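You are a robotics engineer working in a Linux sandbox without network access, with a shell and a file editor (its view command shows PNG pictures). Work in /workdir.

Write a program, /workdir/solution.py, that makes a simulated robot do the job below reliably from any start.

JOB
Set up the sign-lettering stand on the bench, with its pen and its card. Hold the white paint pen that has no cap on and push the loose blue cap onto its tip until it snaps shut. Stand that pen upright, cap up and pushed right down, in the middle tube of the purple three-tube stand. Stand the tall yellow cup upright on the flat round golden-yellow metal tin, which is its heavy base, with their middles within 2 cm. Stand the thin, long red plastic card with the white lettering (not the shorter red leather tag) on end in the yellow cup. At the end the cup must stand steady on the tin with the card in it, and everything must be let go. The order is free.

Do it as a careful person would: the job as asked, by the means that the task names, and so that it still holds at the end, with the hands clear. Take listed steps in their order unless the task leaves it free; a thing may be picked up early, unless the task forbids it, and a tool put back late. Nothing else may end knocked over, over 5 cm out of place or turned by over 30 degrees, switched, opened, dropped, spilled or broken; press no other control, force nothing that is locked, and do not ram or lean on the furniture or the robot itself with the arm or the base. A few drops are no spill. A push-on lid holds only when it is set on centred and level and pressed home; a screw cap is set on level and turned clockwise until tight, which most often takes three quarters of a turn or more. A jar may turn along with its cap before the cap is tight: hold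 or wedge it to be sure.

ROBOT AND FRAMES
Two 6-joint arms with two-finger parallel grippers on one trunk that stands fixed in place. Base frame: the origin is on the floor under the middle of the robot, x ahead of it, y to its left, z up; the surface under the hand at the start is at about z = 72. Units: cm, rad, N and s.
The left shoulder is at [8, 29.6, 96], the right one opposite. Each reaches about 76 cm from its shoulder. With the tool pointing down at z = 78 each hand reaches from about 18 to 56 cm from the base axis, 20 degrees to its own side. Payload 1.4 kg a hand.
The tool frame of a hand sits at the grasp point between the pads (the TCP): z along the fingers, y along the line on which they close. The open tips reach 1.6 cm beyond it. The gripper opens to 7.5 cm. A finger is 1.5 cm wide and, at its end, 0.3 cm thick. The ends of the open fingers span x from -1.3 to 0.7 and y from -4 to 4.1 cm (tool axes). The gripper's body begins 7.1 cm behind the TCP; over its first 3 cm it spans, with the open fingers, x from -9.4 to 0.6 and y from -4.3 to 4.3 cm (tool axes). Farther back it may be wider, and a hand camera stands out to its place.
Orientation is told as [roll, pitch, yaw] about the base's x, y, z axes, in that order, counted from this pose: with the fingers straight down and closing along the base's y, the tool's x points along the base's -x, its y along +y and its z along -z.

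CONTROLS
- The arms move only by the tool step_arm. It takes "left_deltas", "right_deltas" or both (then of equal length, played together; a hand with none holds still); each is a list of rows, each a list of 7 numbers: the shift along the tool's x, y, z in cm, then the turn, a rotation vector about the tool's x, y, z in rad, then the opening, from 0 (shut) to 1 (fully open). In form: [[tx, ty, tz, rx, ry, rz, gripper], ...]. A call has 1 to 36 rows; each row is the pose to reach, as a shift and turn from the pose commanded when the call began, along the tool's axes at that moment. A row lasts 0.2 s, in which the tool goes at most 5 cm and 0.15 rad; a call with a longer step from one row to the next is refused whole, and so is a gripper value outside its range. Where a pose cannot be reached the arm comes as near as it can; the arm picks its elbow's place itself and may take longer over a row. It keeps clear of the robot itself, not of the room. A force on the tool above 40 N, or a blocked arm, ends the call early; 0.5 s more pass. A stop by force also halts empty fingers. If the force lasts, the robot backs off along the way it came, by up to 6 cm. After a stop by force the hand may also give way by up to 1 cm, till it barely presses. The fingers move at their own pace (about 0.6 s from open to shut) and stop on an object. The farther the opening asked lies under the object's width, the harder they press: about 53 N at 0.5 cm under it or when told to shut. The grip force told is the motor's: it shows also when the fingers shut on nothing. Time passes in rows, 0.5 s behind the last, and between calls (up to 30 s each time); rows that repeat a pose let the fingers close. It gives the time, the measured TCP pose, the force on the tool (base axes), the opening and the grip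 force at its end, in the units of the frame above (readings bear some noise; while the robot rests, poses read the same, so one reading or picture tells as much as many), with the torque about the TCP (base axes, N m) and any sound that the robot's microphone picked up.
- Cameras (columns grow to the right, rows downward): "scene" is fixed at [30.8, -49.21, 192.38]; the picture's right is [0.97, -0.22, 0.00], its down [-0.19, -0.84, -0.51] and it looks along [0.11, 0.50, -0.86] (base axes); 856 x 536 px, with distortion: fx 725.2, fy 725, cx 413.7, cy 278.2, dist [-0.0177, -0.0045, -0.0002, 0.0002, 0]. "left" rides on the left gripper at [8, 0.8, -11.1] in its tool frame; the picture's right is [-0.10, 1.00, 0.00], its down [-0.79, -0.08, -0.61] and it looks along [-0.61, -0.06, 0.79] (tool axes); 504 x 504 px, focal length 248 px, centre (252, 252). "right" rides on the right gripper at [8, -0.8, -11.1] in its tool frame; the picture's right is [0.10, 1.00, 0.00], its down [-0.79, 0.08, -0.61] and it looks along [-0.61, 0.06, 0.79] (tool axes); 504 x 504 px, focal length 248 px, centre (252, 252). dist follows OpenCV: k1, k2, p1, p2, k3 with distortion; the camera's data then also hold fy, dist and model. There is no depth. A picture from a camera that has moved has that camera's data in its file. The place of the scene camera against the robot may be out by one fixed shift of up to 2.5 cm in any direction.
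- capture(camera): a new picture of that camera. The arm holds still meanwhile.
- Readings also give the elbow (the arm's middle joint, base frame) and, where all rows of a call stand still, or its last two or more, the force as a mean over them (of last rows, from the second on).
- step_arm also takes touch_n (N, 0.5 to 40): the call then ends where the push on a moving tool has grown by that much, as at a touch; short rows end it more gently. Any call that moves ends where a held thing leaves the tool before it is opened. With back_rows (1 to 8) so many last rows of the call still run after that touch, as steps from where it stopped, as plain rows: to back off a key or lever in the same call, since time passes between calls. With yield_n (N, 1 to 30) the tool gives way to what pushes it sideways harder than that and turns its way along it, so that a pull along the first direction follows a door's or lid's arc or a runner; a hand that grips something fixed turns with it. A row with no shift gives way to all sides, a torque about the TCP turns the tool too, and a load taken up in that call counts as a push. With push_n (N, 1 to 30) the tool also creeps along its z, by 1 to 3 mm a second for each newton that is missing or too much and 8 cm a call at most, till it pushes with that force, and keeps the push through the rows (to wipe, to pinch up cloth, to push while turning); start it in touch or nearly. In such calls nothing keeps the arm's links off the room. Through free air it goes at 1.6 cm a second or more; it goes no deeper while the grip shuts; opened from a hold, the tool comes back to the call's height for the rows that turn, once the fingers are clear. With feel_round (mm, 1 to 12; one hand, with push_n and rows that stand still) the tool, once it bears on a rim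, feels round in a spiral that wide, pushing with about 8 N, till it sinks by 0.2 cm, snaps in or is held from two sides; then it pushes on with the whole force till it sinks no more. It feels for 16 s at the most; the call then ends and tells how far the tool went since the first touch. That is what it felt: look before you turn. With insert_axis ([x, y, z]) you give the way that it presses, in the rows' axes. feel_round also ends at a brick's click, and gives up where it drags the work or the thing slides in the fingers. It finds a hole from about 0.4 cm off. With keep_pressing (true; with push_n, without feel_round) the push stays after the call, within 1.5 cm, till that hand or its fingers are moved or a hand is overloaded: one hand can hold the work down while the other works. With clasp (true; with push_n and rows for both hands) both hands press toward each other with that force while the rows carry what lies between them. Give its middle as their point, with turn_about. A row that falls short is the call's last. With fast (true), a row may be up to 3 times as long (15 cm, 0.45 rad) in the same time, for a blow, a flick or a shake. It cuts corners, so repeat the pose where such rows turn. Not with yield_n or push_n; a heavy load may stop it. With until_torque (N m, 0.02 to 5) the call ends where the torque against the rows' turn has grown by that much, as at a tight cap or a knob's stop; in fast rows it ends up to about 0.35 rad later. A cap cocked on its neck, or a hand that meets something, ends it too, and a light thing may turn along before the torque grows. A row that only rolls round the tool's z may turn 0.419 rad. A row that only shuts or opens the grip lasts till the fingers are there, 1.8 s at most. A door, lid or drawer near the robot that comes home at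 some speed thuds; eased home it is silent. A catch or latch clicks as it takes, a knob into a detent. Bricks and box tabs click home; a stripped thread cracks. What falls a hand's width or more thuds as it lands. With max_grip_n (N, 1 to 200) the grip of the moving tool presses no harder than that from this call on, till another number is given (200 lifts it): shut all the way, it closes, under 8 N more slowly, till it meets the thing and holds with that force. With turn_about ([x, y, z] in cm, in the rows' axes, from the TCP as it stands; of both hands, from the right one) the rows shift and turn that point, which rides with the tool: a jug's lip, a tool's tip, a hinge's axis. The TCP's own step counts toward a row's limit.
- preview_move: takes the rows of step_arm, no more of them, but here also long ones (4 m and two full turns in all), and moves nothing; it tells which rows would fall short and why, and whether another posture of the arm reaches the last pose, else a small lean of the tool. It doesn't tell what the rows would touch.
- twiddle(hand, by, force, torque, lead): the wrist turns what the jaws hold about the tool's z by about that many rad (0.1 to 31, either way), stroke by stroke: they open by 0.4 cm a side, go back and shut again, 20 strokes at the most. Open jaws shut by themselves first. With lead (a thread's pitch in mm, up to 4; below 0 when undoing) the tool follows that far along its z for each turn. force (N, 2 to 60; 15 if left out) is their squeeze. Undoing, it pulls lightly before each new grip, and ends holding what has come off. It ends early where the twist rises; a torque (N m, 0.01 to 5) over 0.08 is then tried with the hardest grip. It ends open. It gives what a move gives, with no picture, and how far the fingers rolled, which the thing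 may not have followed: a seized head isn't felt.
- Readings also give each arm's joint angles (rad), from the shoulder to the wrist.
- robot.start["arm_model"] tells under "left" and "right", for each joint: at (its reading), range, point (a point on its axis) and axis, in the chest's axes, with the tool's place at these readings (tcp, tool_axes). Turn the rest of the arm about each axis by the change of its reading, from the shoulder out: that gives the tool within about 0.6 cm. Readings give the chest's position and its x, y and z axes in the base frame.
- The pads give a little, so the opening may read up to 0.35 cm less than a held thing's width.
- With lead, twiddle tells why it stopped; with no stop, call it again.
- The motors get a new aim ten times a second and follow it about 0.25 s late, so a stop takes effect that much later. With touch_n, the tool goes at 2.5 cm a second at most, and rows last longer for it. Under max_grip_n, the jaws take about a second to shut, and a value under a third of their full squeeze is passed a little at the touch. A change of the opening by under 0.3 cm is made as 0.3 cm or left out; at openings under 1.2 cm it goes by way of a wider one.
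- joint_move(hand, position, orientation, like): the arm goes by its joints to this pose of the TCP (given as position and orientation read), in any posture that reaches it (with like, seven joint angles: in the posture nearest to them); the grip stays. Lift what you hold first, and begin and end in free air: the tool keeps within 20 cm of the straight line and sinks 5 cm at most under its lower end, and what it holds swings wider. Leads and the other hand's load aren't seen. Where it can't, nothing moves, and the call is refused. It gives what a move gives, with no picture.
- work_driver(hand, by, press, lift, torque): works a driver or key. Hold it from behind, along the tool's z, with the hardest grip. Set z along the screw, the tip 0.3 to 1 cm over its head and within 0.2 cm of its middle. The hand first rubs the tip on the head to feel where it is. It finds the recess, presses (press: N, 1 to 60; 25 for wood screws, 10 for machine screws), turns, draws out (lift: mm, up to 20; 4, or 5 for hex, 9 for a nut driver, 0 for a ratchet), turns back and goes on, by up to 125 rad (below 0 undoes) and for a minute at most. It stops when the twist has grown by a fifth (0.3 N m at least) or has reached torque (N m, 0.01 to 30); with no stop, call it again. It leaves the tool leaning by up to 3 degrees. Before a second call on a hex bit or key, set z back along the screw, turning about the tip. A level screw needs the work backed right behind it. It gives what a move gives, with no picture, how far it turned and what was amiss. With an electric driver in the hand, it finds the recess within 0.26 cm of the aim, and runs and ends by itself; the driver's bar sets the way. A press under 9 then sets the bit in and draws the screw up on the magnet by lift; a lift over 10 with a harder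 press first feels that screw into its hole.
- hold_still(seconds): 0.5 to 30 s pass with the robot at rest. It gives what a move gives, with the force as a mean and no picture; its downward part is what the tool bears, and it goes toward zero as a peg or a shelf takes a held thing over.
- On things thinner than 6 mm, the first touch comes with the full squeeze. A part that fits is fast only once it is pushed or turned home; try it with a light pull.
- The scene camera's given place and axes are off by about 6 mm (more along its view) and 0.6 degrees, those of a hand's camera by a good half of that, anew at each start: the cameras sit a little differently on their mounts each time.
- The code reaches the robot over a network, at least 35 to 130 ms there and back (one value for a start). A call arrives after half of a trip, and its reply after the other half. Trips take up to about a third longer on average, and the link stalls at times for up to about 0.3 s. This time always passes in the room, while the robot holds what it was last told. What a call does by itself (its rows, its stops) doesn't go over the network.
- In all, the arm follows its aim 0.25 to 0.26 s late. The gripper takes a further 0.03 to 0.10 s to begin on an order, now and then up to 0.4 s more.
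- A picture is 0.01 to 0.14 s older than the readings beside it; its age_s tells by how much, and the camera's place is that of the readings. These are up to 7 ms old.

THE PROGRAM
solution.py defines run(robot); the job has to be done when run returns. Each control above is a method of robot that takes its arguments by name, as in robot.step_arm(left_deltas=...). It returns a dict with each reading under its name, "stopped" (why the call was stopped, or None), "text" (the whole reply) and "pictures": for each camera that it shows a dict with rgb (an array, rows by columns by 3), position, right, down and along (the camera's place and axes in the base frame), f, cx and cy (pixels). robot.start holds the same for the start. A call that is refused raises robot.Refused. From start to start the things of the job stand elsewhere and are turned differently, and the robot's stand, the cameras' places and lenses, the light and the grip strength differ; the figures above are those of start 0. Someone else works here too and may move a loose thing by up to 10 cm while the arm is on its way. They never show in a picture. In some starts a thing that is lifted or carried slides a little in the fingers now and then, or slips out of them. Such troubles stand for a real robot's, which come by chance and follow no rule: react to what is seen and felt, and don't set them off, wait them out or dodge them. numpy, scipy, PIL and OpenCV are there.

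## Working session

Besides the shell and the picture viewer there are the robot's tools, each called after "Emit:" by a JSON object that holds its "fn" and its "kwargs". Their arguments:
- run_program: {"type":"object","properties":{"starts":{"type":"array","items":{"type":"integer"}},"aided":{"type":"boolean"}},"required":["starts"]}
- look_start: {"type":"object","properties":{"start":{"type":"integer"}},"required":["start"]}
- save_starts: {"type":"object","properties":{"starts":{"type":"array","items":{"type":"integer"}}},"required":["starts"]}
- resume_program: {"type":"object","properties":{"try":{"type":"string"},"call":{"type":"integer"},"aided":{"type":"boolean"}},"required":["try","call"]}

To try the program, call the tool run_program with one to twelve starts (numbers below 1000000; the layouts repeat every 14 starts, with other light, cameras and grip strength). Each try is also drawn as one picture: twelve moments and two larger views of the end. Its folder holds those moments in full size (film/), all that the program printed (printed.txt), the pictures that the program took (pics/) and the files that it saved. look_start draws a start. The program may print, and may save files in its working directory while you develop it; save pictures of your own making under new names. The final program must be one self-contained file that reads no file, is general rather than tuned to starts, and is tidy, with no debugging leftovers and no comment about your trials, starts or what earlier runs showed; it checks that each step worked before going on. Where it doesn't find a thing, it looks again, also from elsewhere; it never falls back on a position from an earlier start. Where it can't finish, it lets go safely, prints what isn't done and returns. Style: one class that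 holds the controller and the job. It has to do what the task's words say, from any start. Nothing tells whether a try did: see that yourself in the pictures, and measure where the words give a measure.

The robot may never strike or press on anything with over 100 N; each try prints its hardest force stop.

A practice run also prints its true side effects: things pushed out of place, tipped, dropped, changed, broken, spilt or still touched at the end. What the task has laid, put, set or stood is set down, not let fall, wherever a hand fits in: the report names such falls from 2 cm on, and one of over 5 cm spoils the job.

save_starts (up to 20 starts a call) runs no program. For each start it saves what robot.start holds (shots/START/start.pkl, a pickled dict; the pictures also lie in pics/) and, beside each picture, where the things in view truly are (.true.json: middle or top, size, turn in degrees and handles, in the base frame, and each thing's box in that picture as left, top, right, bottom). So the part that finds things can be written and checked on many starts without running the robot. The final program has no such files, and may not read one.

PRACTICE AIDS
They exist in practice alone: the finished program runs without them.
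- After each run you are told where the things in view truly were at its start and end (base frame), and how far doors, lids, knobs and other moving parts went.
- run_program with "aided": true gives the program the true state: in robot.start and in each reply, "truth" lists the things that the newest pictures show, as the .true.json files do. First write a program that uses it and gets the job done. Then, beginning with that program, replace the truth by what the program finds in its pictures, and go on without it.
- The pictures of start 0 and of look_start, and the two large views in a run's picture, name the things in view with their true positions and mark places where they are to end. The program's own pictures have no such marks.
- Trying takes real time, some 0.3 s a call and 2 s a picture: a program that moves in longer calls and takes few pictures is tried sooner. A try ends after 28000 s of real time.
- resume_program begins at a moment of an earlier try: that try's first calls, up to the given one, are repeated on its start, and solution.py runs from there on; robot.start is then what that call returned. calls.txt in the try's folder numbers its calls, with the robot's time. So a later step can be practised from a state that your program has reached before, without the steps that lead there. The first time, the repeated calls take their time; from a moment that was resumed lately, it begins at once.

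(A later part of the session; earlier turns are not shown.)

```bash
cd /workdir; cat dev/p2.py
```

```text
class SignStand:
    """The controller of both arms and the job. A step that goes wrong raises RuntimeError and is begun again."""

    def __init__(self, robot):
        self.robot = robot
        self.finger, self.fixed = gripper_parts()
        self.things = list(catalogue().values())
        self.stand, self.tin, self.cup, self.card, self.pen, self.cap = self.things
        self.cov = np.zeros((66, 66))
        for index, thing in enumerate(self.things):
            thing.span = slice(30 + 6 * index, 36 + 6 * index)
        self.hands = self.left, self.right = self.make_hand("left", 1, 0), self.make_hand("right", -1, 15)
        self.heard, self.view, self.capped, self.card_in = "", None, False, False
        self.first_seen, self.failures, self.chance = {}, 0, np.random.default_rng(0)

    # ---------------------------------------------------------------- the arms' state

    def make_hand(self, name, side, first):
        """A hand's error is made of six joint offsets, the six joints' play and a shift."""
        start = self.robot.start
        picture, reading = start["pictures"][name], self.reading(name, start)
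        arm = arm_model(start["arm_model"][name], np.array(start["chest position"]))
        angles = inverse(arm, reading)[0][0]
        body = picture["rgb"][440:500, 215:290].mean((0, 1))
        hand = Record(name=name, side=side, arm=arm, angles=angles, aim=angles, error=np.zeros(15), load=None,
                      span=slice(first, first + 15), width=start[f"{name}_width"], opening=FULL_OPENING,
                      gain=(np.array([0.97, 1, 1.05]) * body[1] / body).astype(np.float32),
                      nominal_mount=inv(reading) @ self.camera_pose(picture))
        hand.mount = self.calibrate(hand, develop(picture, hand.gain))
        spread = np.diag(np.r_[JOINT_OFFSET, JOINT_PLAY, [0.6] * 3])
        spread[12:, :6] = -forward(arm, angles)[1][:3] * JOINT_OFFSET
        self.cov[hand.span, hand.span] = spread @ spread.T
        return hand

    @staticmethod
    def reading(name, reply):
        axes = Rotation.from_euler("xyz", reply[f"{name}_orientation"]).as_matrix()
        return pose(reply[f"{name}_position"], axes) @ turn(Y, 180)

    @staticmethod
    def camera_pose(picture):
        axes = np.c_[picture["right"], picture["down"], picture["along"]]
        return pose(picture["position"], Rotation.from_matrix(axes).as_matrix())

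    @staticmethod
    def calibrate(hand, view):
        """Finds where the camera really sits from the outline of the open fingers."""
        share = (np.arange(6) + 0.5)[:, None, None] / 6
        prior = np.diag(np.repeat([0.35, 0.005], 3) ** -2.0)
        frame = nominal = inv(hand.nominal_mount)
        for reach in (14, 10, 6, 4, 3, 2):
            weight, pull = prior.copy(), -prior @ twist(nominal, frame)
            for side in (1, -1):
                corners = apply(frame, (FINGER + Y * hand.width / 2) * [1, side, 1])
                points = (corners[:-1] * share + corners[1:] * (1 - share)).reshape(-1, 3)
                sides = np.tile(np.diff(project(view, corners), axis=0), (6, 1))
                normals = sides[:, ::-1] * [-side, side] / norm(sides, axis=1)[:, None]
                pixels = project(view, points)
                offsets, found = find_edges(view, pixels, normals, np.full(len(points), "dark"), reach)
                trust = found * (pixels[:, 1] < 292) * np.minimum(norm(sides, axis=1) / 9, 4) / (1 + (4 * offsets / reach) ** 2)
                slopes = edge_slopes(view, points, normals, frame[:3, 3])
                weight += slopes.T @ (slopes * trust[:, None])
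                pull += slopes.T @ (trust * offsets)
            frame = nudge(frame, np.linalg.solve(weight, pull))
        return inv(frame)

    def follow(self, hand, reading):
        """Takes a new reading in. What was known of the joints' play fades as they move."""
        angles = inverse(hand.arm, reading)[0][0]
        moved = np.abs(angles - hand.angles).sum()
        kept = np.exp(-moved / 0.6) * (0.9 if moved > 0.012 else 1)
        offsets = np.arange(6) + hand.span.start
        play = offsets + 6
        hand.angles = angles
        hand.error[6:12] *= kept
        self.cov[play] *= kept
        self.cov[:, play] *= kept
        self.cov[play, play] += JOINT_PLAY ** 2 * (1 - kept ** 2)
        self.cov[offsets, offsets] += 0.002 ** 2 * moved

    @staticmethod
    def kinematics(hand, angles):
        frame, jacobian = forward(hand.arm, angles + hand.error[:6] + hand.error[6:12])
        return pose(hand.error[12:]) @ frame, jacobian

    def tool(self, hand):
        """Where the tool truly is."""
        return self.kinematics(hand, hand.angles)[0]

    @staticmethod
    def solve(hand, frames):
        """The joint readings that bring the tool to these true poses, and their margin to the arm's limits."""
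        angles, stretch = inverse(hand.arm, pose(-hand.error[12:]) @ frames)
        angles -= hand.error[:6] + hand.error[6:12]
        margins = np.c_[angles - hand.arm.limits[:, 0], hand.arm.limits[:, 1] - angles, np.sin(angles[:, 4]) - 0.2]
        return angles, np.minimum(margins.min(1) - 0.02, stretch)

    def other(self, hand):
        return self.right if hand is self.left else self.left

    def where(self, thing):
        return thing.pose if thing.holder is None else self.tool(thing.holder) @ thing.pose

    def strip(self):
        """How far ahead the things of the job stood. There the bench is free; nearer it ends, and beyond it is full."""
        return np.median(list(self.first_seen.values()) or [np.inf])

    @staticmethod
    def bottom(thing, frames):
        """The height of a thing's lowest point at these poses."""
        return frames[..., 2, 3] + (frames[..., 2, :3] @ cover(thing).T).min(-1)

    def hand_bodies(self, hand, tool, width):
        """The four pieces of the fingers and then the fixed parts, each with its pose."""
        fingers = [tool @ np.diag([1, side, 1, 1]) @ pose(Y * width / 2) for side in (1, -1)]
        return list(product(fingers, self.finger)) + [(tool, part) for part in self.fixed]

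    def bodies(self, skip):
        """The convex bodies of all hands and known things but these."""
        skip = [id(item) for item in skip]
        found = [(self.where(thing), part) for thing in self.things for part in thing.parts
                 if thing.pose is not None and id(thing) not in skip]
        for hand in self.hands:
            if id(hand) not in skip:
                found += self.hand_bodies(hand, self.tool(hand), hand.width)
        return found

    # ---------------------------------------------------------------- seeing

    def settle_at(self, thing, frame, holder, freedom):
        """Gives a thing a new pose, in the holder's axes if it has one, and says how far it may stray from it."""
        thing.pose, thing.holder, thing.freedom, thing.doubt = frame, holder, np.diag(np.array(freedom, float)), 0
        if holder is not None:
            thing.freedom[:3, 3:] = np.cross(np.diag(freedom[3:]), frame[:3, 3] - PADS).T
        self.loosen(thing)

    def loosen(self, thing):
        self.cov[thing.span] = self.cov[:, thing.span] = 0
        self.cov[thing.span, thing.span] = thing.freedom @ thing.freedom.T

    def relate(self, hand, thing):
        """The thing's pose in this hand's camera, and how that depends on the filter's state."""
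        world, slopes = self.where(thing), np.zeros((6, len(self.cov)))
        slopes[:, thing.span] = np.kron(np.eye(2), world[:3, :3] @ thing.pose[:3, :3].T)
        for mover, sign in ((thing.holder, 1), (hand, -1)):
            if mover is not None:
                tool, jacobian = self.kinematics(mover, mover.angles)
                carry = np.eye(6)
                carry[:3, 3:] = np.cross(world[:3, 3] - tool[:3, 3], np.eye(3))
                slopes[:, mover.span] += sign * carry @ np.c_[jacobian, jacobian, np.eye(6, 3)]
        camera = inv(self.tool(hand) @ hand.mount)
        return camera @ world, np.kron(np.eye(2), camera[:3, :3]) @ slopes

    def fit(self, view, thing, guess, reaches):
        """Fits a thing's outline to the picture, beginning at a guess of its pose."""
        start, slopes = self.relate(view.hand, Record(**{**vars(thing), **vars(guess)}))
        free = slopes[:, thing.span] @ guess.freedom
        prior = inv(slopes @ self.cov @ slopes.T + free @ free.T + 1e-5 * np.eye(6))
        match, frame = Record(guess=guess), start
        for reach in reaches:
            points, normals, colours = outline(view, thing, frame)
            own = [part.planes @ inv(frame) + [0, 0, 0, 0.05] for part in thing.parts]
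            shown = in_sight(view, points, view.screens + own) & in_sight(view, 3 * points, view.camouflage)
            if thing.holder is view.hand:  # blue and red turn black in the shade between the fingers
                shown &= ~np.isin(colours, ("blue", "red")) | (apply(view.hand.mount, points)[:, 2] > 0.2)
            if shown.sum() < 14 or norm(frame[:3, 3]) > 55:
                return NO_MATCH
            points, normals, colours = points[shown], normals[shown], colours[shown]
            offsets, found = find_edges(view, project(view, points), normals, colours, reach)
            rows = edge_slopes(view, points, normals, frame[:3, 3])
            if thing.round:
                rows[:, 3:] -= np.outer(rows[:, 3:] @ frame[:3, 2], frame[:3, 2])
            trust = found * np.where(colours == "white", 0.35, 1) / (1 + (3 * offsets / reach) ** 2) / (0.12 + found.sum() / 200)
            match.frame, match.share, match.rows, match.offsets, match.trust = frame, shown.mean(), rows, offsets, trust
            match.points, match.colours, match.normals = points, colours, normals
            match.good = np.where(colours == "bore", found > 0, found) * (np.abs(offsets) < max(1.3, reach - 1))
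            step = np.linalg.solve(prior + rows.T @ (rows * trust[:, None]),
                                   rows.T @ (trust * offsets) - prior @ twist(start, frame))
            frame = nudge(frame, step)
        along = match.normals @ np.linalg.eigh(match.normals.T @ match.normals)[1]
        side = 2 * np.abs(along).argmax(1) + (along.sum(1) > 0)
        groups = [side == index for index in range(4)] + [match.colours == colour for colour in set(match.colours)]
        weakest = min((match.good[group].sum() + 2) / (group.sum() + 2) for group in groups)
        match.quality = 0.7 * match.good.mean() + 0.3 * weakest + 0.15 * (match.colours == "white").mean()
        return match

    def guesses(self, view, thing, rests, freedom):
        """Poses worth trying for a thing that isn't where it was thought to be."""
        if thing.holder is not None:
            return [Record(pose=pose(PADS) @ turn(Y, angle) @ pose(-PADS) @ thing.pose @ pose(slide * Z), freedom=thing.freedom)
                    for angle in (-40, -25, -12, 0, 12, 25, 40) for slide in (-1.5, -0.7, 0, 0.7, 1.5)]
        camera, found = self.tool(view.hand) @ view.hand.mount, []
        if thing.round and thing.support is not None and thing.support.pose is not None:
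            seated = thing.support.pose @ pose((thing.support.seat - thing.foot) * Z)
            shifts = grid((-1.5, 0, 1.5), (-1.5, 0, 1.5), [0]).T if thing is self.cup else [np.zeros(3)]
            found += [Record(pose=pose(shift) @ seated, freedom=np.diag(self.leeway(thing))) for shift in shifts]
        for rest, (middle, area) in product(rests, blobs(view, thing.colour)):
            ray = camera[:3, :3] @ np.r_[(middle - view.centre) / view.focal, 1]
            depth = (BENCH + apply(rest, thing.mark)[2] - camera[2, 3]) / min(ray[2], -0.05)
            place = camera[:3, 3] + depth * ray
            if depth * norm(ray) > 48 or not thing.patch[0] < area * (depth / view.focal) ** 2 / norm(ray) < thing.patch[1]:
                continue
            if thing.pose is not None and norm((place - thing.pose[:3, 3])[:2]) > 16 + 8 * thing.doubt:
                continue
            yaws = [0] if thing.round and rest[2, 2] > 0.9 else np.arange(0, 360 if thing.round else 180, 10)
            for frame in turn(Z, yaws) @ rest:
                frame[:3, 3] = place - frame[:3, :3] @ thing.mark
                found.append(Record(pose=frame, freedom=np.diag(freedom)))
        return found

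    def search(self, view, thing, sought):
        """Fits at new places, the best first. A loose thing is taken to lean on another only if that fits better."""
        ways, found = [(thing.rests if sought else thing.rests[:1], ON_BENCH, 0)], []
        if sought and thing.width and thing.pose is not None and thing.holder is None:
            rests = [turn(Y, slant) @ rest for rest in thing.rests for slant in ([0] if rest[2, 2] > 0.9 else [-10, 10])]
            ways.append(([pose(-self.bottom(thing, rest) * Z) @ rest for rest in rests], PROPPED, 0.06))
        for rests, freedom, handicap in ways:
            rough = [self.fit(view, thing, guess, (10, 5)) for guess in self.guesses(view, thing, rests, freedom)]
            for match in sorted(rough, key=lambda match: -match.quality)[:5]:
                if match.quality > 0.2:
                    fine = self.fit(view, thing, match.guess, (10, 8, 5, 4, 3, 2, 2))
                    found.append(((fine.quality - handicap) * min(fine.share, 0.8), fine))
        return [match for _, match in sorted(found, key=lambda pair: -pair[0])]

    @staticmethod
    def leeway(thing):
        """How far a thing that has been stood on or in its support may stray."""
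        return (0.5, 0.5, 0.3, 0.15, 0.15, 0.3) if thing.support.rim > thing.support.seat else (1.5, 1.5, 0.1, 0.01, 0.01, 0)

    def credible(self, view, thing, match):
        """Whether a fit at a new place shows enough. A loose thing has to show its landmarks. The card has to show a
        face to the hand that holds it by its edges, since glare may leave only an end of it red."""
        if thing.holder is None:
            heights = apply(inv(match.frame), match.points[match.good > 0])[:, 2]
            return all((np.abs(heights - height) < 0.04).sum() > 1 for height in thing.landmarks)
        edge_on = abs(match.frame[:3, 0] @ match.frame[:3, 3]) < 0.2 * norm(match.frame[:3, 3])
        return not (thing is self.card and thing.holder is view.hand and view.hand.held_width > 1 and edge_on)

    def inside_tin(self, thing, frame):
        if thing is self.tin or self.tin.pose is None or self.tin.doubt:
            return False
        points = apply(inv(self.tin.pose) @ frame, cover(thing))
        return ((norm(points[:, :2], axis=1) < 3) & (points[:, 2] < 0)).any()

    def sight(self, view, thing, sought):
        """Looks for one thing in a picture and tells whether it was seen. Doubt grows if its place is plainly empty."""
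        camera = self.tool(view.hand) @ view.hand.mount
        fingers = self.hand_bodies(view.hand, self.tool(view.hand), view.hand.width)[:4]
        others = self.bodies([thing, view.hand] + [each for each in self.things if each.doubt])

        def screens(bodies, margin):
            return [part.planes @ inv(frame) @ camera - [0, 0, 0, margin] for frame, part in bodies]

        view.screens = screens(fingers, 0.06) + screens(others, 0.3)
        view.camouflage = screens([body for body in others if body[1].colour == thing.colour == "yellow"], 0.3)
        least_quality, least_share = (0.6, 0.15) if thing.holder else (0.72 if sought else 0.82, 0.3)
        near = NO_MATCH
        if thing.pose is not None:
            known = Record(pose=thing.pose, freedom=thing.freedom)
            near = self.fit(view, thing, known, (4, 3, 2, 2))
            if near.share < least_share and thing.holder:
                return False
            wide = near if near.quality > 0.9 else self.fit(view, thing, known, (18, 12, 8, 5, 3, 2, 2))
            for match in (wide, near) if wide.quality > near.quality + 0.08 else (near, wide):
                if match.quality > least_quality and match.share > least_share and self.fuse(view, thing, match):
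                    return True
        missing = near.share > 0.5 and near.quality < 0.35
        if not (sought or missing or thing.pose is None):
            return False
        for match in self.search(view, thing, sought):
            if match.quality > least_quality + 0.04 and match.share > 1.8 * least_share and self.credible(view, thing, match):
                before = thing.pose, thing.freedom
                thing.pose, thing.freedom = match.guess.pose, match.guess.freedom
                self.loosen(thing)
                if self.fuse(view, thing, match):
                    return True
                thing.pose, thing.freedom = before
        if near.share > least_share and near.good.mean() > 0.6:
            return self.fuse(view, thing, near)
        thing.doubt = max(thing.doubt, int(missing))
        return False

    def fuse(self, view, thing, match):
        """Takes a fitted pose into the filter. One that is far from what was known means that the thing has moved."""
        if self.inside_tin(thing, self.tool(view.hand) @ view.hand.mount @ match.frame):
            return False
        system = np.c_[np.ones(len(match.rows)), match.rows, match.offsets] * np.sqrt(match.trust)[:, None]
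        system = np.linalg.qr(np.vstack([system, np.eye(1, 8) / 0.3]), mode="r")[1:7]  # edges may all lie a bit out or in
        root, measured = system[:, 1:7], system[:, 7]
        floor = root @ np.c_[np.diag(np.repeat([0.02, 0.004], 3)), np.r_[0.008 * match.frame[:3, 3], 0, 0, 0]]
        noise = np.eye(6) + floor @ floor.T

        def compare():
            frame, slopes = self.relate(view.hand, thing)
            gap = twist(match.frame, frame)
            if thing.round:
                gap[3:] = swing(match.frame[:3, 2], frame[:3, 2])
            return measured - root @ gap, root @ slopes

        surprise, slopes = compare()
        own = slopes[:, thing.span] @ thing.freedom
        expected = slopes @ self.cov @ slopes.T + noise
        match.misfit = surprise @ np.linalg.solve(expected, surprise)
        if surprise @ np.linalg.solve(expected + own @ own.T, surprise) > 50:
            return False
        if match.misfit > 25:
            if thing.holder is None and match.share < 0.5:
                return False
            self.loosen(thing)
        total = np.zeros(len(self.cov))
        for _ in range(3):
            surprise, slopes = compare()
            gain = np.linalg.solve(slopes @ self.cov @ slopes.T + noise, slopes @ self.cov).T
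            step = gain @ (surprise + slopes @ total) - total
            total += step
            for hand in self.hands:
                hand.error += step[hand.span]
            for each in self.things:
                if each.pose is not None:
                    each.pose = nudge(each.pose, step[each.span])
        self.cov -= gain @ slopes @ self.cov
        self.cov = (self.cov + self.cov.T) / 2
        if thing.mouth and not thing.holder and not self.upright(thing) and back_to_front(view, thing, match.frame):
            thing.pose = thing.pose @ turn(X, 180)
        self.first_seen.setdefault(thing.name, thing.pose[0, 3])
        thing.doubt = 0
        return True

    def look(self, hand, *wanted):
        """Takes a picture, updates what it shows and tells whether all the wanted things were seen."""
        reply = self.robot.capture(camera=hand.name)
        self.heard += reply["text"]
        picture = reply["pictures"][hand.name]
        self.follow(hand, self.camera_pose(picture) @ inv(hand.nominal_mount))
        return self.study(hand, picture, wanted)

    def study(self, hand, picture, wanted):
        self.view = develop(picture, hand.gain)
        self.view.hand, complete = hand, True
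        for thing in sorted(self.things, key=lambda thing: thing.holder is not hand):
            sought = any(thing is each for each in wanted)
            complete &= self.sight(self.view, thing, sought) or not sought
        return complete

    # ---------------------------------------------------------------- moving

    def drive(self, paths, **options):
        """Plays rows of joint angles, given as (hand, rows) with rows of equal length. Returns why it stopped, if it did."""
        for first in range(0, len(paths[0][1]), 24):
            for hand, path in paths:
                origin = inv(forward(hand.arm, hand.aim)[0])
                steps = [twist(np.eye(4), origin @ forward(hand.arm, row)[0]) for row in path[first:first + 24]]
                options[f"{hand.name}_deltas"] = [[*map(float, step), hand.opening / FULL_OPENING] for step in steps]
            reply = self.robot.step_arm(**options)
            for hand, path in paths:
                hand.aim = path[first:first + 24][-1]
            self.note(reply)
            stopped = reply["stopped"] or ("out of reach" if "out of reach" in reply["text"] else None)
            if stopped:
                for hand, _ in paths:
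                    hand.aim = hand.angles
            for hand in self.hands:
                if hand.load is not None and hand.width < max(hand.held_width - 0.4, hand.held_width / 2):
                    self.lose(hand)
            if stopped:
                return stopped
        return None

    def note(self, reply):
        self.heard += reply["text"]
        for hand in self.hands:
            hand.width = reply[f"{hand.name}_width"]
            self.follow(hand, self.reading(hand.name, reply))

    def path(self, hand, route, pace):
        """Rows of joint angles through these poses, straight where the arm allows it; None if one is out of reach."""
        rows, start = [hand.angles], self.tool(hand)
        for end in route:
            gap = twist(start, end)
            count = 1 + int(1.5 * max(norm(gap[:3]) / pace, norm(gap[3:]) / 0.1))
            share = np.linspace(0, 1, count + 1)[1:]
            angles, margin = self.solve(hand, np.array([nudge(start, gap * s * s * (3 - 2 * s)) for s in share]))
            if margin[-1] < -0.015:
                return None
            if margin.min() < -0.015 or np.abs(np.diff(np.vstack([rows[-1], angles]), axis=0)).max() > 0.25:
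                change = angles[-1] - rows[-1]
                share = np.linspace(0, 1, 2 + int(1.5 * np.abs(change) @ np.maximum(np.array([60, 55, 50, 25, 22, 5]) / pace, 10)))[1:]
                angles = rows[-1] + np.outer(share * share * (3 - 2 * share), change)
            rows += list(angles)
            start = end
        return np.array(rows[1:])

    def play(self, hand, rows):
        """Plays a path with as much lead as the joints' friction takes away."""
        previous, lead, aims = hand.angles, np.clip(hand.aim - hand.angles, -FRICTION_LAG, FRICTION_LAG), []
        extra = hand.aim - hand.angles - lead
        count = int(np.abs(extra).sum() / 0.04)
        aims += [hand.aim - extra * (index + 1) / (count + 1) for index in range(count)]
        for row in rows:
            lead = np.clip(lead + 4 * (row - previous), -FRICTION_LAG, FRICTION_LAG)
            aims.append(row + lead)
            previous = row
        stopped = self.drive([(hand, aims + aims[-1:])])
        if stopped:
            raise RuntimeError(f"the {hand.name} arm was stopped: {stopped}")

    def move(self, hand, goal, pace=1.5, within=None):
        """Goes straight to a pose, and if asked to corrects what friction leaves over."""
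        rows = self.path(hand, [goal], pace)
        if rows is None:
            raise RuntimeError("a pose is out of reach")
        self.play(hand, rows)
        if within:
            self.trim(hand, rows[-1], within)

    def trim(self, hand, angles, within):
        point = np.zeros(3) if hand.load is None else hand.load.pose[:3, 3]
        for _ in range(6):
            if norm(apply(self.kinematics(hand, angles)[0], point) - apply(self.tool(hand), point)) < within:
                return
            error, lead = angles - hand.angles, hand.aim - hand.angles
            needed = np.sign(error) * np.clip(lead * np.sign(error), 0.7 * FRICTION_LAG, 3 * FRICTION_LAG)
            if self.drive([(hand, [np.where(np.abs(error) > 0.0015, angles + needed, hand.aim)] * 2)]):
                return

    def clearance(self, hand, frames, width, obstacles, sag=0.0):
        """For each pose, the least distance of the hand and its load, which may sag, from the obstacles, and of the
        hand's body from the bench, the trunk and what stands beyond the free strip."""
        own = [apply(frame, part.cover) for frame, part in self.hand_bodies(hand, np.eye(4), width)]
        load = [apply(hand.load.pose, cover(hand.load))] if hand.load else []
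        points = np.array([apply(frame, np.vstack(own + load + load)) for frame in frames])
        room = np.where(points[..., 2] < BENCH - 0.6, -0.5, 5.0)
        points[:, sum(map(len, own + load)):, 2] -= sag
        body = slice(sum(map(len, own[:4])), sum(map(len, own)))
        ahead, height = points[:, body, 0], points[:, body, 2] - BENCH
        over_clutter = height - 10 * ramp(ahead - self.strip(), 8, 13)
        over_clutter = np.maximum(over_clutter, 0.8 + 0.045 * over_clutter)  # only a guess, so it bars no pose
        room[:, body] = np.min([room[:, body], height, over_clutter, ahead - TRUNK_FRONT + 5 * ramp(height, 16, 22)], 0)
        return np.minimum(room, distances(points, obstacles)).min(1)

    def travel(self, hand, goal):
        """Goes to a pose by the lowest way that keeps clear of the things and the other hand, and a load over the bench."""
        start, obstacles = self.tool(hand), self.bodies([hand, hand.load])
        gap, width = twist(start, goal), max(hand.width, hand.opening)
        ends, sag = np.array([start[:3, 3], goal[:3, 3]]), HOVER - 1.5
        end_room, lower = self.clearance(hand, [start, goal], width, obstacles, sag), (start, goal)[ends[:, 2].argmin()]
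        least = BENCH + 11 - lower[2, 3] if hand.load is None else BENCH + HOVER - self.bottom(hand.load, lower @ hand.load.pose)
        least = max(least, 0) * (norm(gap[:2]) > 6)
        best, pace = (np.inf, None), 1.6 if hand.load else 3
        lifts = (0, 2, 5, 9, 14)
        detours = sorted(product(lifts, np.outer((0, -4, -8, -12, -16), X)), key=lambda way: 2 * way[0] + norm(way[1]))
        for lift, shift in detours + list(product(lifts, (8 * hand.side * Y, 4 * X))):
            route = [start] + [pose(shift) @ nudge(start, gap * share) for share in (0.2, 0.8) if shift.any()] + [goal]
            route = [pose(max(0, lower[2, 3] + least + lift - frame[2, 3]) * Z) @ frame for frame in route]
            route = [frame for frame in route if self.solve(hand, frame)[1][0] > -0.01] + [goal]
            route = [frame for frame, before in zip(route, [start] + route) if norm(frame - before) > 0.01]
            rows = self.path(hand, route or [goal], pace)
            if rows is None:
                continue
            frames = self.kinematics(hand, rows)[0]
            room, away = self.clearance(hand, frames, width, obstacles, sag), norm(frames[:, None, :2, 3] - ends[:, :2], axis=2)
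            shortfall = (np.maximum(np.minimum((end_room - 0.3 + 0.35 * away).min(1), 1.8) - room, 0) ** 2).sum()
            if hand.load is not None:
                ahead = (frames @ hand.load.pose)[:, 0, 3]
                shortfall += 0.01 * (np.maximum(min(ahead[0], ahead[-1], self.strip() - 8) - 2 - ahead, 0) ** 2).sum()
            if shortfall < best[0] and (room > np.minimum((end_room - 0.5 + away).min(1), 0.2)).all():
                best = shortfall, rows
            if best[0] < 0.05:
                break
        if best[1] is None:
            raise RuntimeError(f"the {hand.name} hand has no clear way")
        self.play(hand, best[1])

    def choose(self, options, cost, skip=(), width=None):
        """The index of the best of several ways to do something. Each (hand, poses) must be in reach and clear.
        After failures, chance has a say, so that another way is tried."""
        cost = cost + 2 * min(self.failures, 3) * self.chance.random(len(cost))
        obstacles = self.bodies([*skip, *self.hands, *(hand.load for hand in self.hands)])
        for hand, frames in options:
            angles, margin = self.solve(hand, frames)
            twisted = 0.3 * (angles[:, 5] ** 2 + (angles[:, 4] - np.pi / 2) ** 2)
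            cost = cost + np.where(margin > 0.01, 5 * ramp(margin, 0.3, 0) ** 2 + twisted, np.inf) / len(options)
        best, lowest = None, np.inf
        for rank, index in enumerate(np.argsort(cost)[:3000]):
            if cost[index] >= lowest or rank > 400 and best is not None:
                break
            room = min(self.clearance(hand, [frames[index]], width or hand.width, obstacles)[0] for hand, frames in options)
            total = cost[index] + 10 * ramp(room, 3, 0) ** 2
            if room > 0.3 and total < lowest:
                best, lowest = index, total
        return best

    def grip(self, hand, opening, squeeze=None):
        hand.opening = float(np.clip(opening, 0, FULL_OPENING))
        self.drive([(hand, [hand.aim] * 3)], **({"max_grip_n": squeeze} if squeeze else {}))

    def relax(self, *hands):
        """Takes away whatever the hands press with."""
        count = 2 + int(max(np.abs(hand.aim - hand.angles).sum() for hand in hands) / 0.05)
        self.drive([(hand, np.linspace(hand.aim, hand.angles, count + 1)[1:]) for hand in hands])
```

```bash
cd /workdir; cat dev/p3.py
```

```text
    # ---------------------------------------------------------------- finding things

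    def make_way(self, hand, place):
        """Takes the other hand aside if it is near the place where this one is to work."""
        other = self.other(hand)
        tool = self.tool(other)
        if other.side * (tool[1, 3] - place[1]) > 22:
            return
        if other.load is None:
            self.park(other, place[1] + 26 * other.side)
            return
        x, z, yaw = grid((36, 41, 46), (6, 10, 15), range(-90, 91, 30))
        aside = pose(np.c_[x, np.full(len(x), place[1] + 24 * other.side), BENCH + z]) @ turn(Z, yaw) @ pose(axes=tool[:3, :3])
        best = self.choose([(other, aside)], z / 5 + np.abs(yaw) / 30 + np.abs(x - tool[0, 3]) / 10)
        if best is None:
            raise RuntimeError(f"the {other.name} hand can't make way")
        self.travel(other, aside[best])

    def park(self, hand, y=0.0):
        self.travel(hand, hand_pose([33, hand.side * max(26, hand.side * y), BENCH + 24], 0, 15))

    def inspect(self, hand, place, distance, slant=20):
        """Brings a hand's camera over a place, if it can."""
        yaw, tilt = grid(range(-120, 121, 15), (0, 10, 20, 30, 45))
        frames = hand_pose(place, yaw, tilt) @ pose([-1.5, 0, -distance])
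        best = self.choose([(hand, frames)], np.abs(tilt - slant) / 8)
        if best is not None:
            self.make_way(hand, frames[best, :3, 3])
            self.travel(hand, frames[best])
        return best is not None

    def nearest_first(self, place):
        return sorted(self.hands, key=lambda hand: 30 * (hand.load is not None) - hand.side * place[1])

    def find(self, thing):
        """Looks for a thing where it was last known, and then all over the bench."""
        places = list(grid((46, 56, 36), (-16, 16, 0, -32, 32), [BENCH]).T)
        if thing.pose is not None:
            last = thing.pose[:3, 3].copy()
            places = [last] + sorted(places, key=lambda place: norm(place - last))
        for place in places:
            hand = next((hand for hand in self.nearest_first(place) if self.inspect(hand, place, 16)), None)
            if hand is not None and self.look(hand, thing):
                return
            thing.doubt += 1
        raise RuntimeError(f"the {thing.name} is not to be found")

    def locate(self, thing):
        if thing.pose is None or thing.doubt:
            self.find(thing)

    def survey(self):
        for hand in self.hands:
            self.study(hand, self.robot.start["pictures"][hand.name], ())
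        for hand, y in ((self.left, 26), (self.right, -24), (self.right, -6), (self.left, 12)):
            if self.inspect(hand, [49, y, BENCH], 17):
                self.look(hand)
        for thing in self.things:
            self.locate(thing)

    # ---------------------------------------------------------------- handling things

    def upright(self, thing):
        return self.where(thing)[2, 2] > 0.9

    def girth(self, thing):
        """How wide a thing is between the fingers that pick it up."""
        return CARD_THICKNESS if thing is self.card and abs(thing.pose[2, 1]) > 0.7 else thing.width

    def ease(self, hand, thing, tilts=TILTS):
        """For each tilt of a grip from above, how well the hand gets a thing over its support: 1 is with room to spare."""
        self.locate(thing.support)
        place = apply(thing.support.pose, (thing.support.rim + HOVER - thing.foot + thing.handle) * Z)
        return np.minimum(self.solve(hand, hand_pose(place, heading(place - hand.arm.point[0]), tilts))[1] / 0.4, 1)

    def grips(self, hand, thing):
        """Poses of the tool for picking a thing up, and what speaks against each. An upright thing is taken by its
        top end; a lying one so that this end stays free, if there is room for that."""
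        if self.upright(thing):
            yaw, tilt = grid(range(-120, 121, 10), range(10, 46, 4))
            cost, carried = ((tilt - 29) / 8) ** 2, self.pen if thing is self.cap and hand is self.left else thing
            if carried.support is not None:  # the same grip has to do at the support
                cost += 20 * ramp(self.ease(hand, carried, tilt), 1, 0) ** 2
            return hand_pose(apply(thing.pose, thing.handle * Z), yaw, tilt) @ pose(0.3 * X), cost
        way, tilt, shift = grid((1, -1), range(-10, 46, 5), (0, 1.3, -1.5, -3, -4.3) if thing is self.pen else (0, 2.6))
        along = {"card": way * (shift - 2), "cup": shift - 2.5, "cap": shift - 1.3, "pen": shift - 0.6}[thing.name]
        cost = np.where((way > 0) | (thing is self.card), ((tilt - 22) / 14) ** 2, 6 + (tilt / 8) ** 2)
        cost += np.abs(shift) * (3 if thing is self.pen else 7)
        if thing is self.cap:  # the fingers' slanting edges are to cover little of it
            covered = thing.width * np.tan(np.radians(np.maximum(np.where(way > 0, 41 - tilt, tilt), 0)))
            along, cost = along - covered, cost + 3 * covered
        places = apply(thing.pose, np.outer(along, Z))
        places[:, 2] = BENCH + 0.55 * np.abs(np.sin(np.radians(tilt))) + 2 * (thing is self.cup)
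        return hand_pose(places, heading(thing.pose[:3, 2]) + 90 - 90 * way, tilt) @ pose([-0.11, 0, -1.63]), cost

    def plan_grip(self, hand, thing):
        """The best grip as a pose in the thing's axes, with the opening for it; None if there is none."""
        frames, cost = self.grips(hand, thing)
        for opening in np.minimum(self.girth(thing) + np.array([2, 1]), FULL_OPENING):
            best = self.choose([(hand, frames), (hand, frames @ pose(-RETREAT * Z))], cost, [thing], opening)
            if best is not None:
                return inv(thing.pose) @ frames[best], opening
        return None, None

    def close_in(self, hand, thing, grasp, distances):
        """Goes toward a grip in steps, looking before each and after the last. False if the thing has gone elsewhere."""
        goal = self.where(thing) @ grasp
        for distance in (*distances, None):
            if not self.look(hand, thing):
                return False
            change, goal = twist(goal, self.where(thing) @ grasp), self.where(thing) @ grasp
            if norm(change[:3]) > (0.7 if distance is None else 2.5) or norm(change[3:]) > 0.2:
                return False
            if distance is not None:
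                self.move(hand, goal @ pose(-distance * Z), within=0.15)
        return True

    def take(self, hand, thing):
        """Picks a thing up. False if this hand can't get at it."""
        self.lay_down(hand)
        for _ in range(4):
            self.locate(thing)
            grasp, opening = self.plan_grip(hand, thing)
            if grasp is None:
                return False
            self.make_way(hand, thing.pose[:3, 3])
            self.grip(hand, opening)
            self.travel(hand, thing.pose @ grasp @ pose(-RETREAT * Z))
            if self.close_in(hand, thing, grasp, (4, 0.7)):
                self.move(hand, pose(-0.2 * Z * (not self.upright(thing))) @ thing.pose @ grasp, pace=0.4)
                if self.grasp(hand, thing, self.girth(thing)):
                    self.move(hand, pose(1.5 * Z) @ self.tool(hand), pace=0.8)
                    self.look(hand, thing)
                    return True
            self.back_off(hand, 4)
            thing.doubt = 0 if self.look(hand, thing) else 1
        raise RuntimeError(f"the {thing.name} couldn't be picked up")

    def pick_up(self, thing, first):
        """Gets a thing into a hand: into this one, if it can get at it."""
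        if thing.holder is None and not (self.take(first, thing) or self.take(self.other(first), thing)):
            thing.doubt = 1
            raise RuntimeError(f"the {thing.name} can't be gripped")

    def fetch(self, hand, thing):
        """Gets a thing into this hand. If it is out of reach, the other hand brings it nearer."""
        self.pick_up(thing, hand)
        if thing.holder is not hand:
            self.lay_down(thing.holder)
            if not self.take(hand, thing):
                raise RuntimeError(f"the {thing.name} can't be gripped")

    def hold_by_top(self, thing, hand):
        """Gets a thing held by its top end, in this hand if that may be. A lying one has to go through both hands."""
        if thing.holder is None:
            self.locate(thing)
            if thing is self.cap or thing is self.cup:  # in the wrong hand, these can still be stood up for the other
                self.pick_up(thing, hand if self.upright(thing) else self.other(hand))
            elif self.upright(thing):
                self.pick_up(thing, hand)
            else:
                self.fetch(self.other(hand), thing)
        if thing.pose[2, 2] > -0.6 or thing is self.card and thing.holder.held_width > 1:
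            self.hand_over(thing)

    def grasp(self, hand, thing, width):
        """Shuts the fingers on a thing, which centres it between them. They open again if the width is wrong."""
        opening = hand.opening
        self.grip(hand, 0, 25 if thing is self.card and width > 1 else 200)
        if not max(width - 0.4, 0.06) < hand.width < width + 0.25:
            self.grip(hand, opening)
            return False
        frame = inv(self.tool(hand)) @ self.where(thing)
        if thing.round:
            straighten = swing(frame[:3, 2], frame[:3, 2] * [1, 0, 1])
        else:
            across = frame[:3, np.abs(frame[1, :2]).argmax()]
            straighten = swing(across, Y * np.sign(across[1]))
        self.settle_at(thing, nudge(frame, np.r_[0, -frame[1, 3], 0, straighten]), hand, IN_HAND)
        hand.load, hand.held_width = thing, hand.width
        return True

    def lose(self, hand):
        thing, hand.load = hand.load, None
        if thing.holder is hand:
            self.settle_at(thing, pose([*self.where(thing)[:2, 3], BENCH]) @ thing.rests[-1], None, ON_BENCH)
            thing.doubt = 1
        raise RuntimeError(f"the {thing.name} has slipped out of the {hand.name} hand")

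    def back_off(self, hand, distance):
        """Draws the fingers back along themselves, as far as the arm allows."""
        frames = self.tool(hand) @ pose(np.outer(np.linspace(0, -distance, 8), Z))
        allowed = (self.solve(hand, frames)[1] > -0.01) & (self.clearance(hand, frames, hand.width, []) > -1)
        self.move(hand, frames[np.cumprod(allowed[1:]).sum()], pace=0.8)

    def release(self, hand):
        """Opens the fingers a little and draws them off the load."""
        hand.load = None
        self.grip(hand, hand.width + (1.0 if hand.width < 1 else 1.6))
        self.back_off(hand, RETREAT)

    def lay_down(self, hand):
        """Sets the load, if there is one, on a free spot that both hands reach."""
        thing = hand.load
        if thing is None:
            return
        rests = [rest @ turn(Z, roll) for rest in thing.rests
                 for roll in range(0, 360, 360 if rest[2, 2] > 0.9 else 30 if thing.round else 180)]
        x, y, yaw, slant, index = grid((-7, -3, 1), range(-15, 16, 3), range(0, 360, 15), (0, -15, 15, -30, 30), range(len(rests)))
        rests = np.array(rests)[index.astype(int)]
        frames = pose(np.c_[self.strip() + x, y, BENCH + 0 * x]) @ turn(Z, yaw) @ turn(Y, slant) @ rests
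        frames[:, 2, 3] += BENCH - self.bottom(thing, frames)
        cost = np.abs(slant) + ((y + 3 * hand.side) / 6) ** 2 + (frames[:, 0, 3] - 44) ** 2 / 30 - 2 * frames[:, :2, 2].sum(1)
        cost += 20 * (np.abs(rests[:, 2, 3] - thing.rests[0][2, 3]) > 0.1)
        length = np.linspace(cover(thing)[:, 2].min(), cover(thing)[:, 2].max(), 6)
        bed = (frames[:, None, :3, 3] + length[:, None] * frames[:, None, :3, 2]) * [1, 1, 0] + (BENCH + 0.3) * Z
        cost += 40 * ramp(distances(bed, self.bodies([thing, *self.hands])).min(1), 2.5, 1)
        tools = frames @ inv(thing.pose)
        best = self.choose([(hand, tools), (hand, tools @ pose(-RETREAT * Z))], cost)
        if best is None:
            raise RuntimeError(f"there is no place for the {thing.name}")
        self.make_way(hand, frames[best, :3, 3])
        self.travel(hand, pose(2.5 * Z) @ tools[best])
        self.look(hand, thing)
        self.move(hand, pose(-0.2 * Z) @ frames[best] @ inv(thing.pose), pace=0.4)
        self.relax(hand)
        self.settle_at(thing, pose([*self.where(thing)[:2, 3], BENCH]) @ turn(Z, yaw[best]) @ rests[best], None, ON_BENCH)
        self.release(hand)
        thing.doubt = 0 if self.look(hand, thing) else 1

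    @staticmethod
    def above(thing, height, yaw):
        """The tool's pose that has its load upright, with the foot this high over the middle of the support."""
        return pose(thing.support.pose[:3, 3] + (height - thing.foot) * Z) @ turn(Z, yaw) @ inv(thing.pose)

    def offset(self, thing):
        """Where a thing's foot is, from the middle of its support."""
        return apply(self.where(thing), thing.foot * Z) - thing.support.pose[:3, 3]

    def put(self, thing, sink):
        """Stands a held thing on its support, aiming so much lower than the seat. Returns the hand that did it."""
        hand, support, yaws = thing.holder, thing.support, np.arange(0, 360, 8)
        self.locate(support)
        ways = [(hand, self.above(thing, height, yaws)) for height in (support.seat + 1, support.rim + HOVER)]
        best = self.choose(ways, np.zeros(len(yaws)), [support])
        if best is None:
            self.lay_down(hand)
            raise RuntimeError(f"the {thing.name} can't be brought to the {support.name} in this grip")
        yaw, place = yaws[best], support.pose[:3, 3]
        self.make_way(hand, place)
        self.travel(hand, self.above(thing, support.rim + HOVER, yaw))
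        if not self.look(hand, support, thing) and not self.look(self.other(hand), support):
            support.doubt = 1
        for _ in range(5):
            if support.doubt or norm(support.pose[:3, 3] - place) > 2:
                raise RuntimeError(f"the {support.name} isn't where it was")
            if self.offset(thing)[2] < support.rim + 1.2 and norm(self.offset(thing)[:2]) < support.tolerance:
                break
            self.move(hand, self.above(thing, support.rim + 0.6, yaw), pace=0.8, within=0.6 * support.tolerance)
            self.look(hand, support, thing)
        if support.rim > support.seat:
            self.move(hand, self.above(thing, support.rim - 1.5, yaw), pace=0.3)
            if self.offset(thing)[2] > support.rim - 0.8:
                raise RuntimeError(f"the {thing.name} has caught on the rim of the {support.name}")
        self.move(hand, self.above(thing, support.seat - sink, yaw), pace=0.5)
        self.relax(hand)
        self.settle_at(thing, self.above(thing, support.seat, yaw) @ thing.pose, None, self.leeway(thing))
        self.release(hand)
        return hand

    def meet(self, giver, takes, shut, stiff=False):
        """Holds the giver's load out with its top toward the other hand, which is to shut to this width, and brings
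        that one near. Of its poses in the load's axes, the one that was chosen is returned."""
        thing, taker, aloft = giver.load, self.other(giver), pose([100, 0, 100])
        in_the_way = [(aloft @ frame, part) for frame, part in self.hand_bodies(giver, self.tool(giver), giver.width)]
        room = np.min([self.clearance(taker, aloft @ self.where(thing) @ pose(back * Z) @ takes, width, in_the_way)
                       for back, width in ((0, shut), (0, taker.width), (3, taker.width), (7, taker.width))], 0)
        if room.max() < 0:
            self.lay_down(giver)
            raise RuntimeError(f"the fingers that held the {thing.name} were in the way")
        unfit = 3 * np.abs((thing.pose @ takes)[:, 1, 1]) * stiff + 10 * ramp(room, 1.5, 0)
        x, y, z, yaw, rise, roll = grid((42, 47), (-10, 0, 10), (13, 18, 24), range(0, 360, 15), (-20, 0, 20, 40), range(0, 360, 15))
        offers = pose(np.c_[x, y, BENCH + z]) @ turn(Z, yaw) @ turn(Y, 90 - rise) @ turn(Z, roll) @ pose(-4 * Z)
        offer, index = grid(np.flatnonzero(self.solve(giver, offers @ inv(thing.pose))[1] > 0.05), np.argsort(unfit)[:10]).astype(int)
        offers = offers[offer]
        gives, joins, waits = offers @ inv(thing.pose), offers @ takes[index], offers @ pose(7 * Z) @ takes[index]
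        cost = z[offer] / 5 + unfit[index]
        if stiff:
            cost += 10 * np.max([strain(hand.arm, self.solve(hand, frames)[0], offers[:, :3, 3], offers[:, :3, 2]) ** 2 @ STIFFNESS
                                 for hand, frames in ((giver, gives), (taker, joins))], 0)
        else:
            cost += np.maximum(self.strip() - 6 - x[offer], 0) / 2
        best = self.choose([(giver, gives), (giver, gives @ pose(-RETREAT * Z)), (taker, joins), (taker, waits)], cost)
        if best is None:
            raise RuntimeError("the hands can't meet")
        self.make_way(giver, gives[best, :3, 3])
        self.travel(giver, gives[best])
        self.look(giver, thing)
        self.travel(taker, self.where(thing) @ pose(7 * Z) @ takes[index[best]])
        return takes[index[best]]

    def hand_over(self, thing):
        """The other hand takes a thing by its top end; of the card it takes the faces of whichever end is free."""
        giver, taker = thing.holder, self.other(thing.holder)
        width, yaws, tilt = thing.width, np.arange(0, 360, 15), TILTS[0]
        if thing is self.card:
            width, yaws = CARD_THICKNESS, np.array([90, 270])
            thing.pose = thing.pose @ turn(X, 180 * (apply(inv(thing.pose), PADS)[2] > 0))
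        if thing.support is not None:
            tilt = TILTS[self.ease(taker, thing).argmax()]
        self.lay_down(taker)
        self.grip(taker, width + 2)
        grasp = self.meet(giver, hand_pose(thing.handle * Z, yaws, tilt) @ pose((0.3 if thing.round else -0.3) * X), width)
        if self.close_in(taker, thing, grasp, (3.5, 2)):
            self.move(taker, self.where(thing) @ grasp, pace=0.5, within=0.15)
            if self.grasp(taker, thing, width):
                self.release(giver)
                self.look(taker, thing)
                return
        self.back_off(taker, 6)
        raise RuntimeError(f"the {thing.name} couldn't be handed over")

    # ---------------------------------------------------------------- capping

    def cap_offset(self):
        """The middle of the cap's mouth in the pen's axes."""
        return apply(inv(self.where(self.pen)) @ self.where(self.cap), -CAP_END * Z)

    def mated(self):
        """Whether the hands hold the cap on the pen or just before its tip."""
        return self.left.load is self.cap and self.right.load is self.pen and norm(self.cap_offset() - PEN_NECK * Z) < 3

    def cap_pose(self, mouth, lean=np.zeros(3)):
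        """The left tool's pose that has the cap's mouth at this place in the pen's axes, leaning by this rotation."""
        pen = self.where(self.pen)
        axes = pen[:3, :3].T @ self.where(self.cap)[:3, :3]
        return pen @ pose(mouth, rot(lean) @ rot(swing(axes[:, 2], Z)) @ axes) @ pose(CAP_END * Z) @ inv(self.cap.pose)

    def bear(self, stages):
        """Has the cap press on the pen. A stage is the joint angles of both arms and a force in the pen's axes."""
        pen, rows = self.where(self.pen), [[hand.aim] for hand in self.hands]
        for *postures, force in stages:
            for hand, angles, aims in zip(self.hands, postures, rows):
                aim = angles + strain(hand.arm, angles, apply(pen, PEN_NECK * Z), hand.side * pen[:3, :3] @ force)
                aims += list(np.linspace(aims[-1], aim, 7)[1:])
        self.drive([(hand, aims[1:] + aims[-1:]) for hand, aims in zip(self.hands, rows)])

    def hook_on(self, direction):
        """Hooks the cap's rim over the pen's neck at a slant, draws it to the middle and straightens it."""
        side = rot(np.radians(direction) * Z) @ X
        lean = np.radians(13) * np.cross(side, Z)
        if self.solve(self.left, self.cap_pose(PEN_TIP * Z, lean))[1][0] < 0.05:
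            return False
        for height, tolerance in ((PEN_TIP + 2, 0.6), (PEN_TIP + 0.4, 0.2), (PEN_NECK + 0.45, 0.13)):
            mouth = height * Z - 0.18 * side
            for _ in range(4):
                self.move(self.left, self.cap_pose(mouth, lean), pace=0.6, within=0.8 * tolerance)
                self.look(self.left, self.pen, self.cap)
                if height > PEN_TIP:
                    self.look(self.right, self.pen, self.cap)
                if norm((self.cap_offset() - mouth) * [1, 1, 0.4]) < tolerance:
                    break
        self.bear([(self.solve(self.left, self.cap_pose((PEN_NECK - depth) * Z - 0.18 * slant * side, slant * lean))[0][0],
                    self.right.angles, draw * side - 2.7 * Z)
                   for depth, slant, draw in ((0.05, 1, 0), (0.15, 1, 2.5), (0.55, 0, 2), (1.05, 0, 0))])
        self.look(self.left, self.pen, self.cap)
        return self.cap_offset()[2] < PEN_NECK - 1

    def press_home(self):
        """Pushes harder step by step until the cap snaps, and tries it with a light pull."""
        for force in (6, 9, 11, 13, 16, 20):
            if "snap" not in self.heard:
                self.bear([(self.left.angles, self.right.angles, -force * Z)])
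        self.bear([(self.left.angles, self.right.angles, 3 * Z)])
        self.relax(*self.hands)
        self.look(self.left, self.pen, self.cap)
        return "snap" in self.heard and self.cap_offset()[2] < PEN_SHOULDER + 0.8

    def part_hands(self):
        """Draws the cap off the pen's tip, if it is there."""
        if self.mated():
            self.relax(*self.hands)
            self.move(self.left, self.cap_pose((PEN_TIP + 3) * Z), pace=0.5)
        self.heard = ""

    # ---------------------------------------------------------------- the job

    def cap_pen(self):
        self.part_hands()
        for _ in range(2):
            self.hold_by_top(self.cap, self.left)
            self.fetch(self.left, self.cap)
            self.fetch(self.right, self.pen)
        takes = pose(CAP_SEAT * Z) @ turn(Z, np.arange(0, 360, 10)) @ inv(self.cap.pose)
        self.meet(self.right, takes, self.left.width, stiff=True)
        self.look(self.left, self.pen, self.cap)
        self.look(self.right, self.pen, self.cap)
        self.heard, offer = "", self.tool(self.right)
        for direction in (0, 180, 90, 270, 45, 225):
            if self.hook_on(direction) and self.press_home():
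                break
            self.part_hands()
            self.move(self.right, offer)
        else:
            raise RuntimeError("the cap won't go on")
        self.capped, self.left.load, self.pen.parts = True, self.pen, [self.pen.parts[0], cap_body(CAP_SEAT)]
        self.pen.mark, self.pen.patch = 4.6 * Z, (2, 14)
        self.settle_at(self.pen, self.cap.pose @ pose(-CAP_SEAT * Z), self.left, IN_HAND)
        self.things = [thing for thing in self.things if thing is not self.cap]
        self.release(self.right)
        self.look(self.right, self.pen)
        self.look(self.left, self.pen)

    def stand_pen(self):
        self.hold_by_top(self.pen, self.left)
        self.confirm(self.put(self.pen, sink=1.2), self.pen)

    def stand_cup(self):
        self.hold_by_top(self.cup, self.left)
        self.confirm(self.put(self.cup, sink=0.3), self.cup)

    def stand_card(self):
        if self.card.holder is None and self.card.doubt and self.red_in_cup():
            self.card_in = True
            return
        self.hold_by_top(self.card, max(self.right, self.left, key=lambda hand: self.ease(hand, self.card).max()))
        self.put(self.card, sink=-0.4)
        self.card_in = self.red_in_cup()
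        self.card.doubt = int(not self.card_in)

    def confirm(self, hand, thing):
        """Sees where a thing has come to stand, from elsewhere if need be."""
        if not self.look(hand, thing, thing.support):
            self.find(thing)

    def red_in_cup(self):
        """Looks down into the cup for the card."""
        x, y = grid(np.arange(-2.8, 2.9, 0.1), np.arange(-2.8, 2.9, 0.1))
        mouth = np.c_[x, y, np.full(len(x), self.cup.rim)][np.hypot(x, y) < 2.8]
        for hand in self.nearest_first(self.cup.pose[:3, 3]):
            if self.inspect(hand, apply(self.cup.pose, self.cup.rim * Z), 9, slant=0) and self.look(hand, self.cup):
                pixels = project(self.view, apply(self.relate(hand, self.cup)[0], mouth))
                if sample(self.view.like["red"], pixels[None]).mean() > 0.01:
                    return True
        return False

    def in_place(self, thing):
        if thing.pose is None or thing.support.pose is None or thing.holder or not self.upright(thing):
            return False
        gap = self.offset(thing) - thing.support.seat * Z
        return not thing.doubt and norm(gap[:2]) < 1.2 and gap[2] < 0.6

    def undone(self):
        """The steps that are left, each with what is wrong while it is."""
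        steps = [(self.capped, self.cap_pen, "the cap is not on the pen"),
                 (self.in_place(self.pen), self.stand_pen, "the pen does not stand in the middle tube"),
                 (self.in_place(self.cup), self.stand_cup, "the cup does not stand on the tin"),
                 (self.card_in, self.stand_card, "the card is not in the cup")]
        return [(step, fault) for done, step, fault in steps if not done]

    def recover(self):
        """After a mishap: stops pressing, and takes each hand away from what it is close to. If mishaps go on, the
        loads are set down, to be gripped anew."""
        self.relax(*self.hands)
        for hand in () if self.mated() else sorted(self.hands, key=lambda hand: hand.load is not None):
            if self.clearance(hand, [self.tool(hand)], hand.width, self.bodies([hand, hand.load]))[0] < 1:
                if hand.load is None:
                    self.back_off(hand, 4)
                else:
                    self.move(hand, pose(3 * Z) @ self.tool(hand), pace=0.8)
        if self.failures % 3 == 0:
            self.part_hands()
            for hand in self.hands:
                self.lay_down(hand)

    def let_go(self, hand):
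        """Gives up the load, if there is one: on a free spot, or else on what lies straight below it."""
        self.attempt(self.part_hands)
        if not self.attempt(self.lay_down, hand) and hand.load is not None:
            thing = hand.load
            rows = self.path(hand, [pose((BENCH - self.bottom(thing, self.where(thing))) * Z) @ self.tool(hand)], 0.5)
            if rows is not None:
                self.drive([(hand, rows)], touch_n=6)
            self.settle_at(thing, self.where(thing), None, ON_BENCH)
            self.release(hand)

    def attempt(self, step, *arguments):
        try:
            step(*arguments)
            return True
        except (RuntimeError, self.robot.Refused) as trouble:
            print(f"{step.__name__}: {trouble}")
            return False

    def run(self):
        self.attempt(self.survey)
        for _ in range(14):
            steps = self.undone()
            if not steps:
                break
            self.failures = 0 if self.attempt(steps[0][0]) else self.failures + 1
            if self.failures:
                self.attempt(self.recover)
        for hand in self.hands:
            self.attempt(self.let_go, hand)
            self.attempt(self.park, hand)
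        faults = [fault for _, fault in self.undone()]
        print("Not done: " + "; ".join(faults) if faults else "The sign-lettering stand is set up.")


def run(robot):
    SignStand(robot).run()
```

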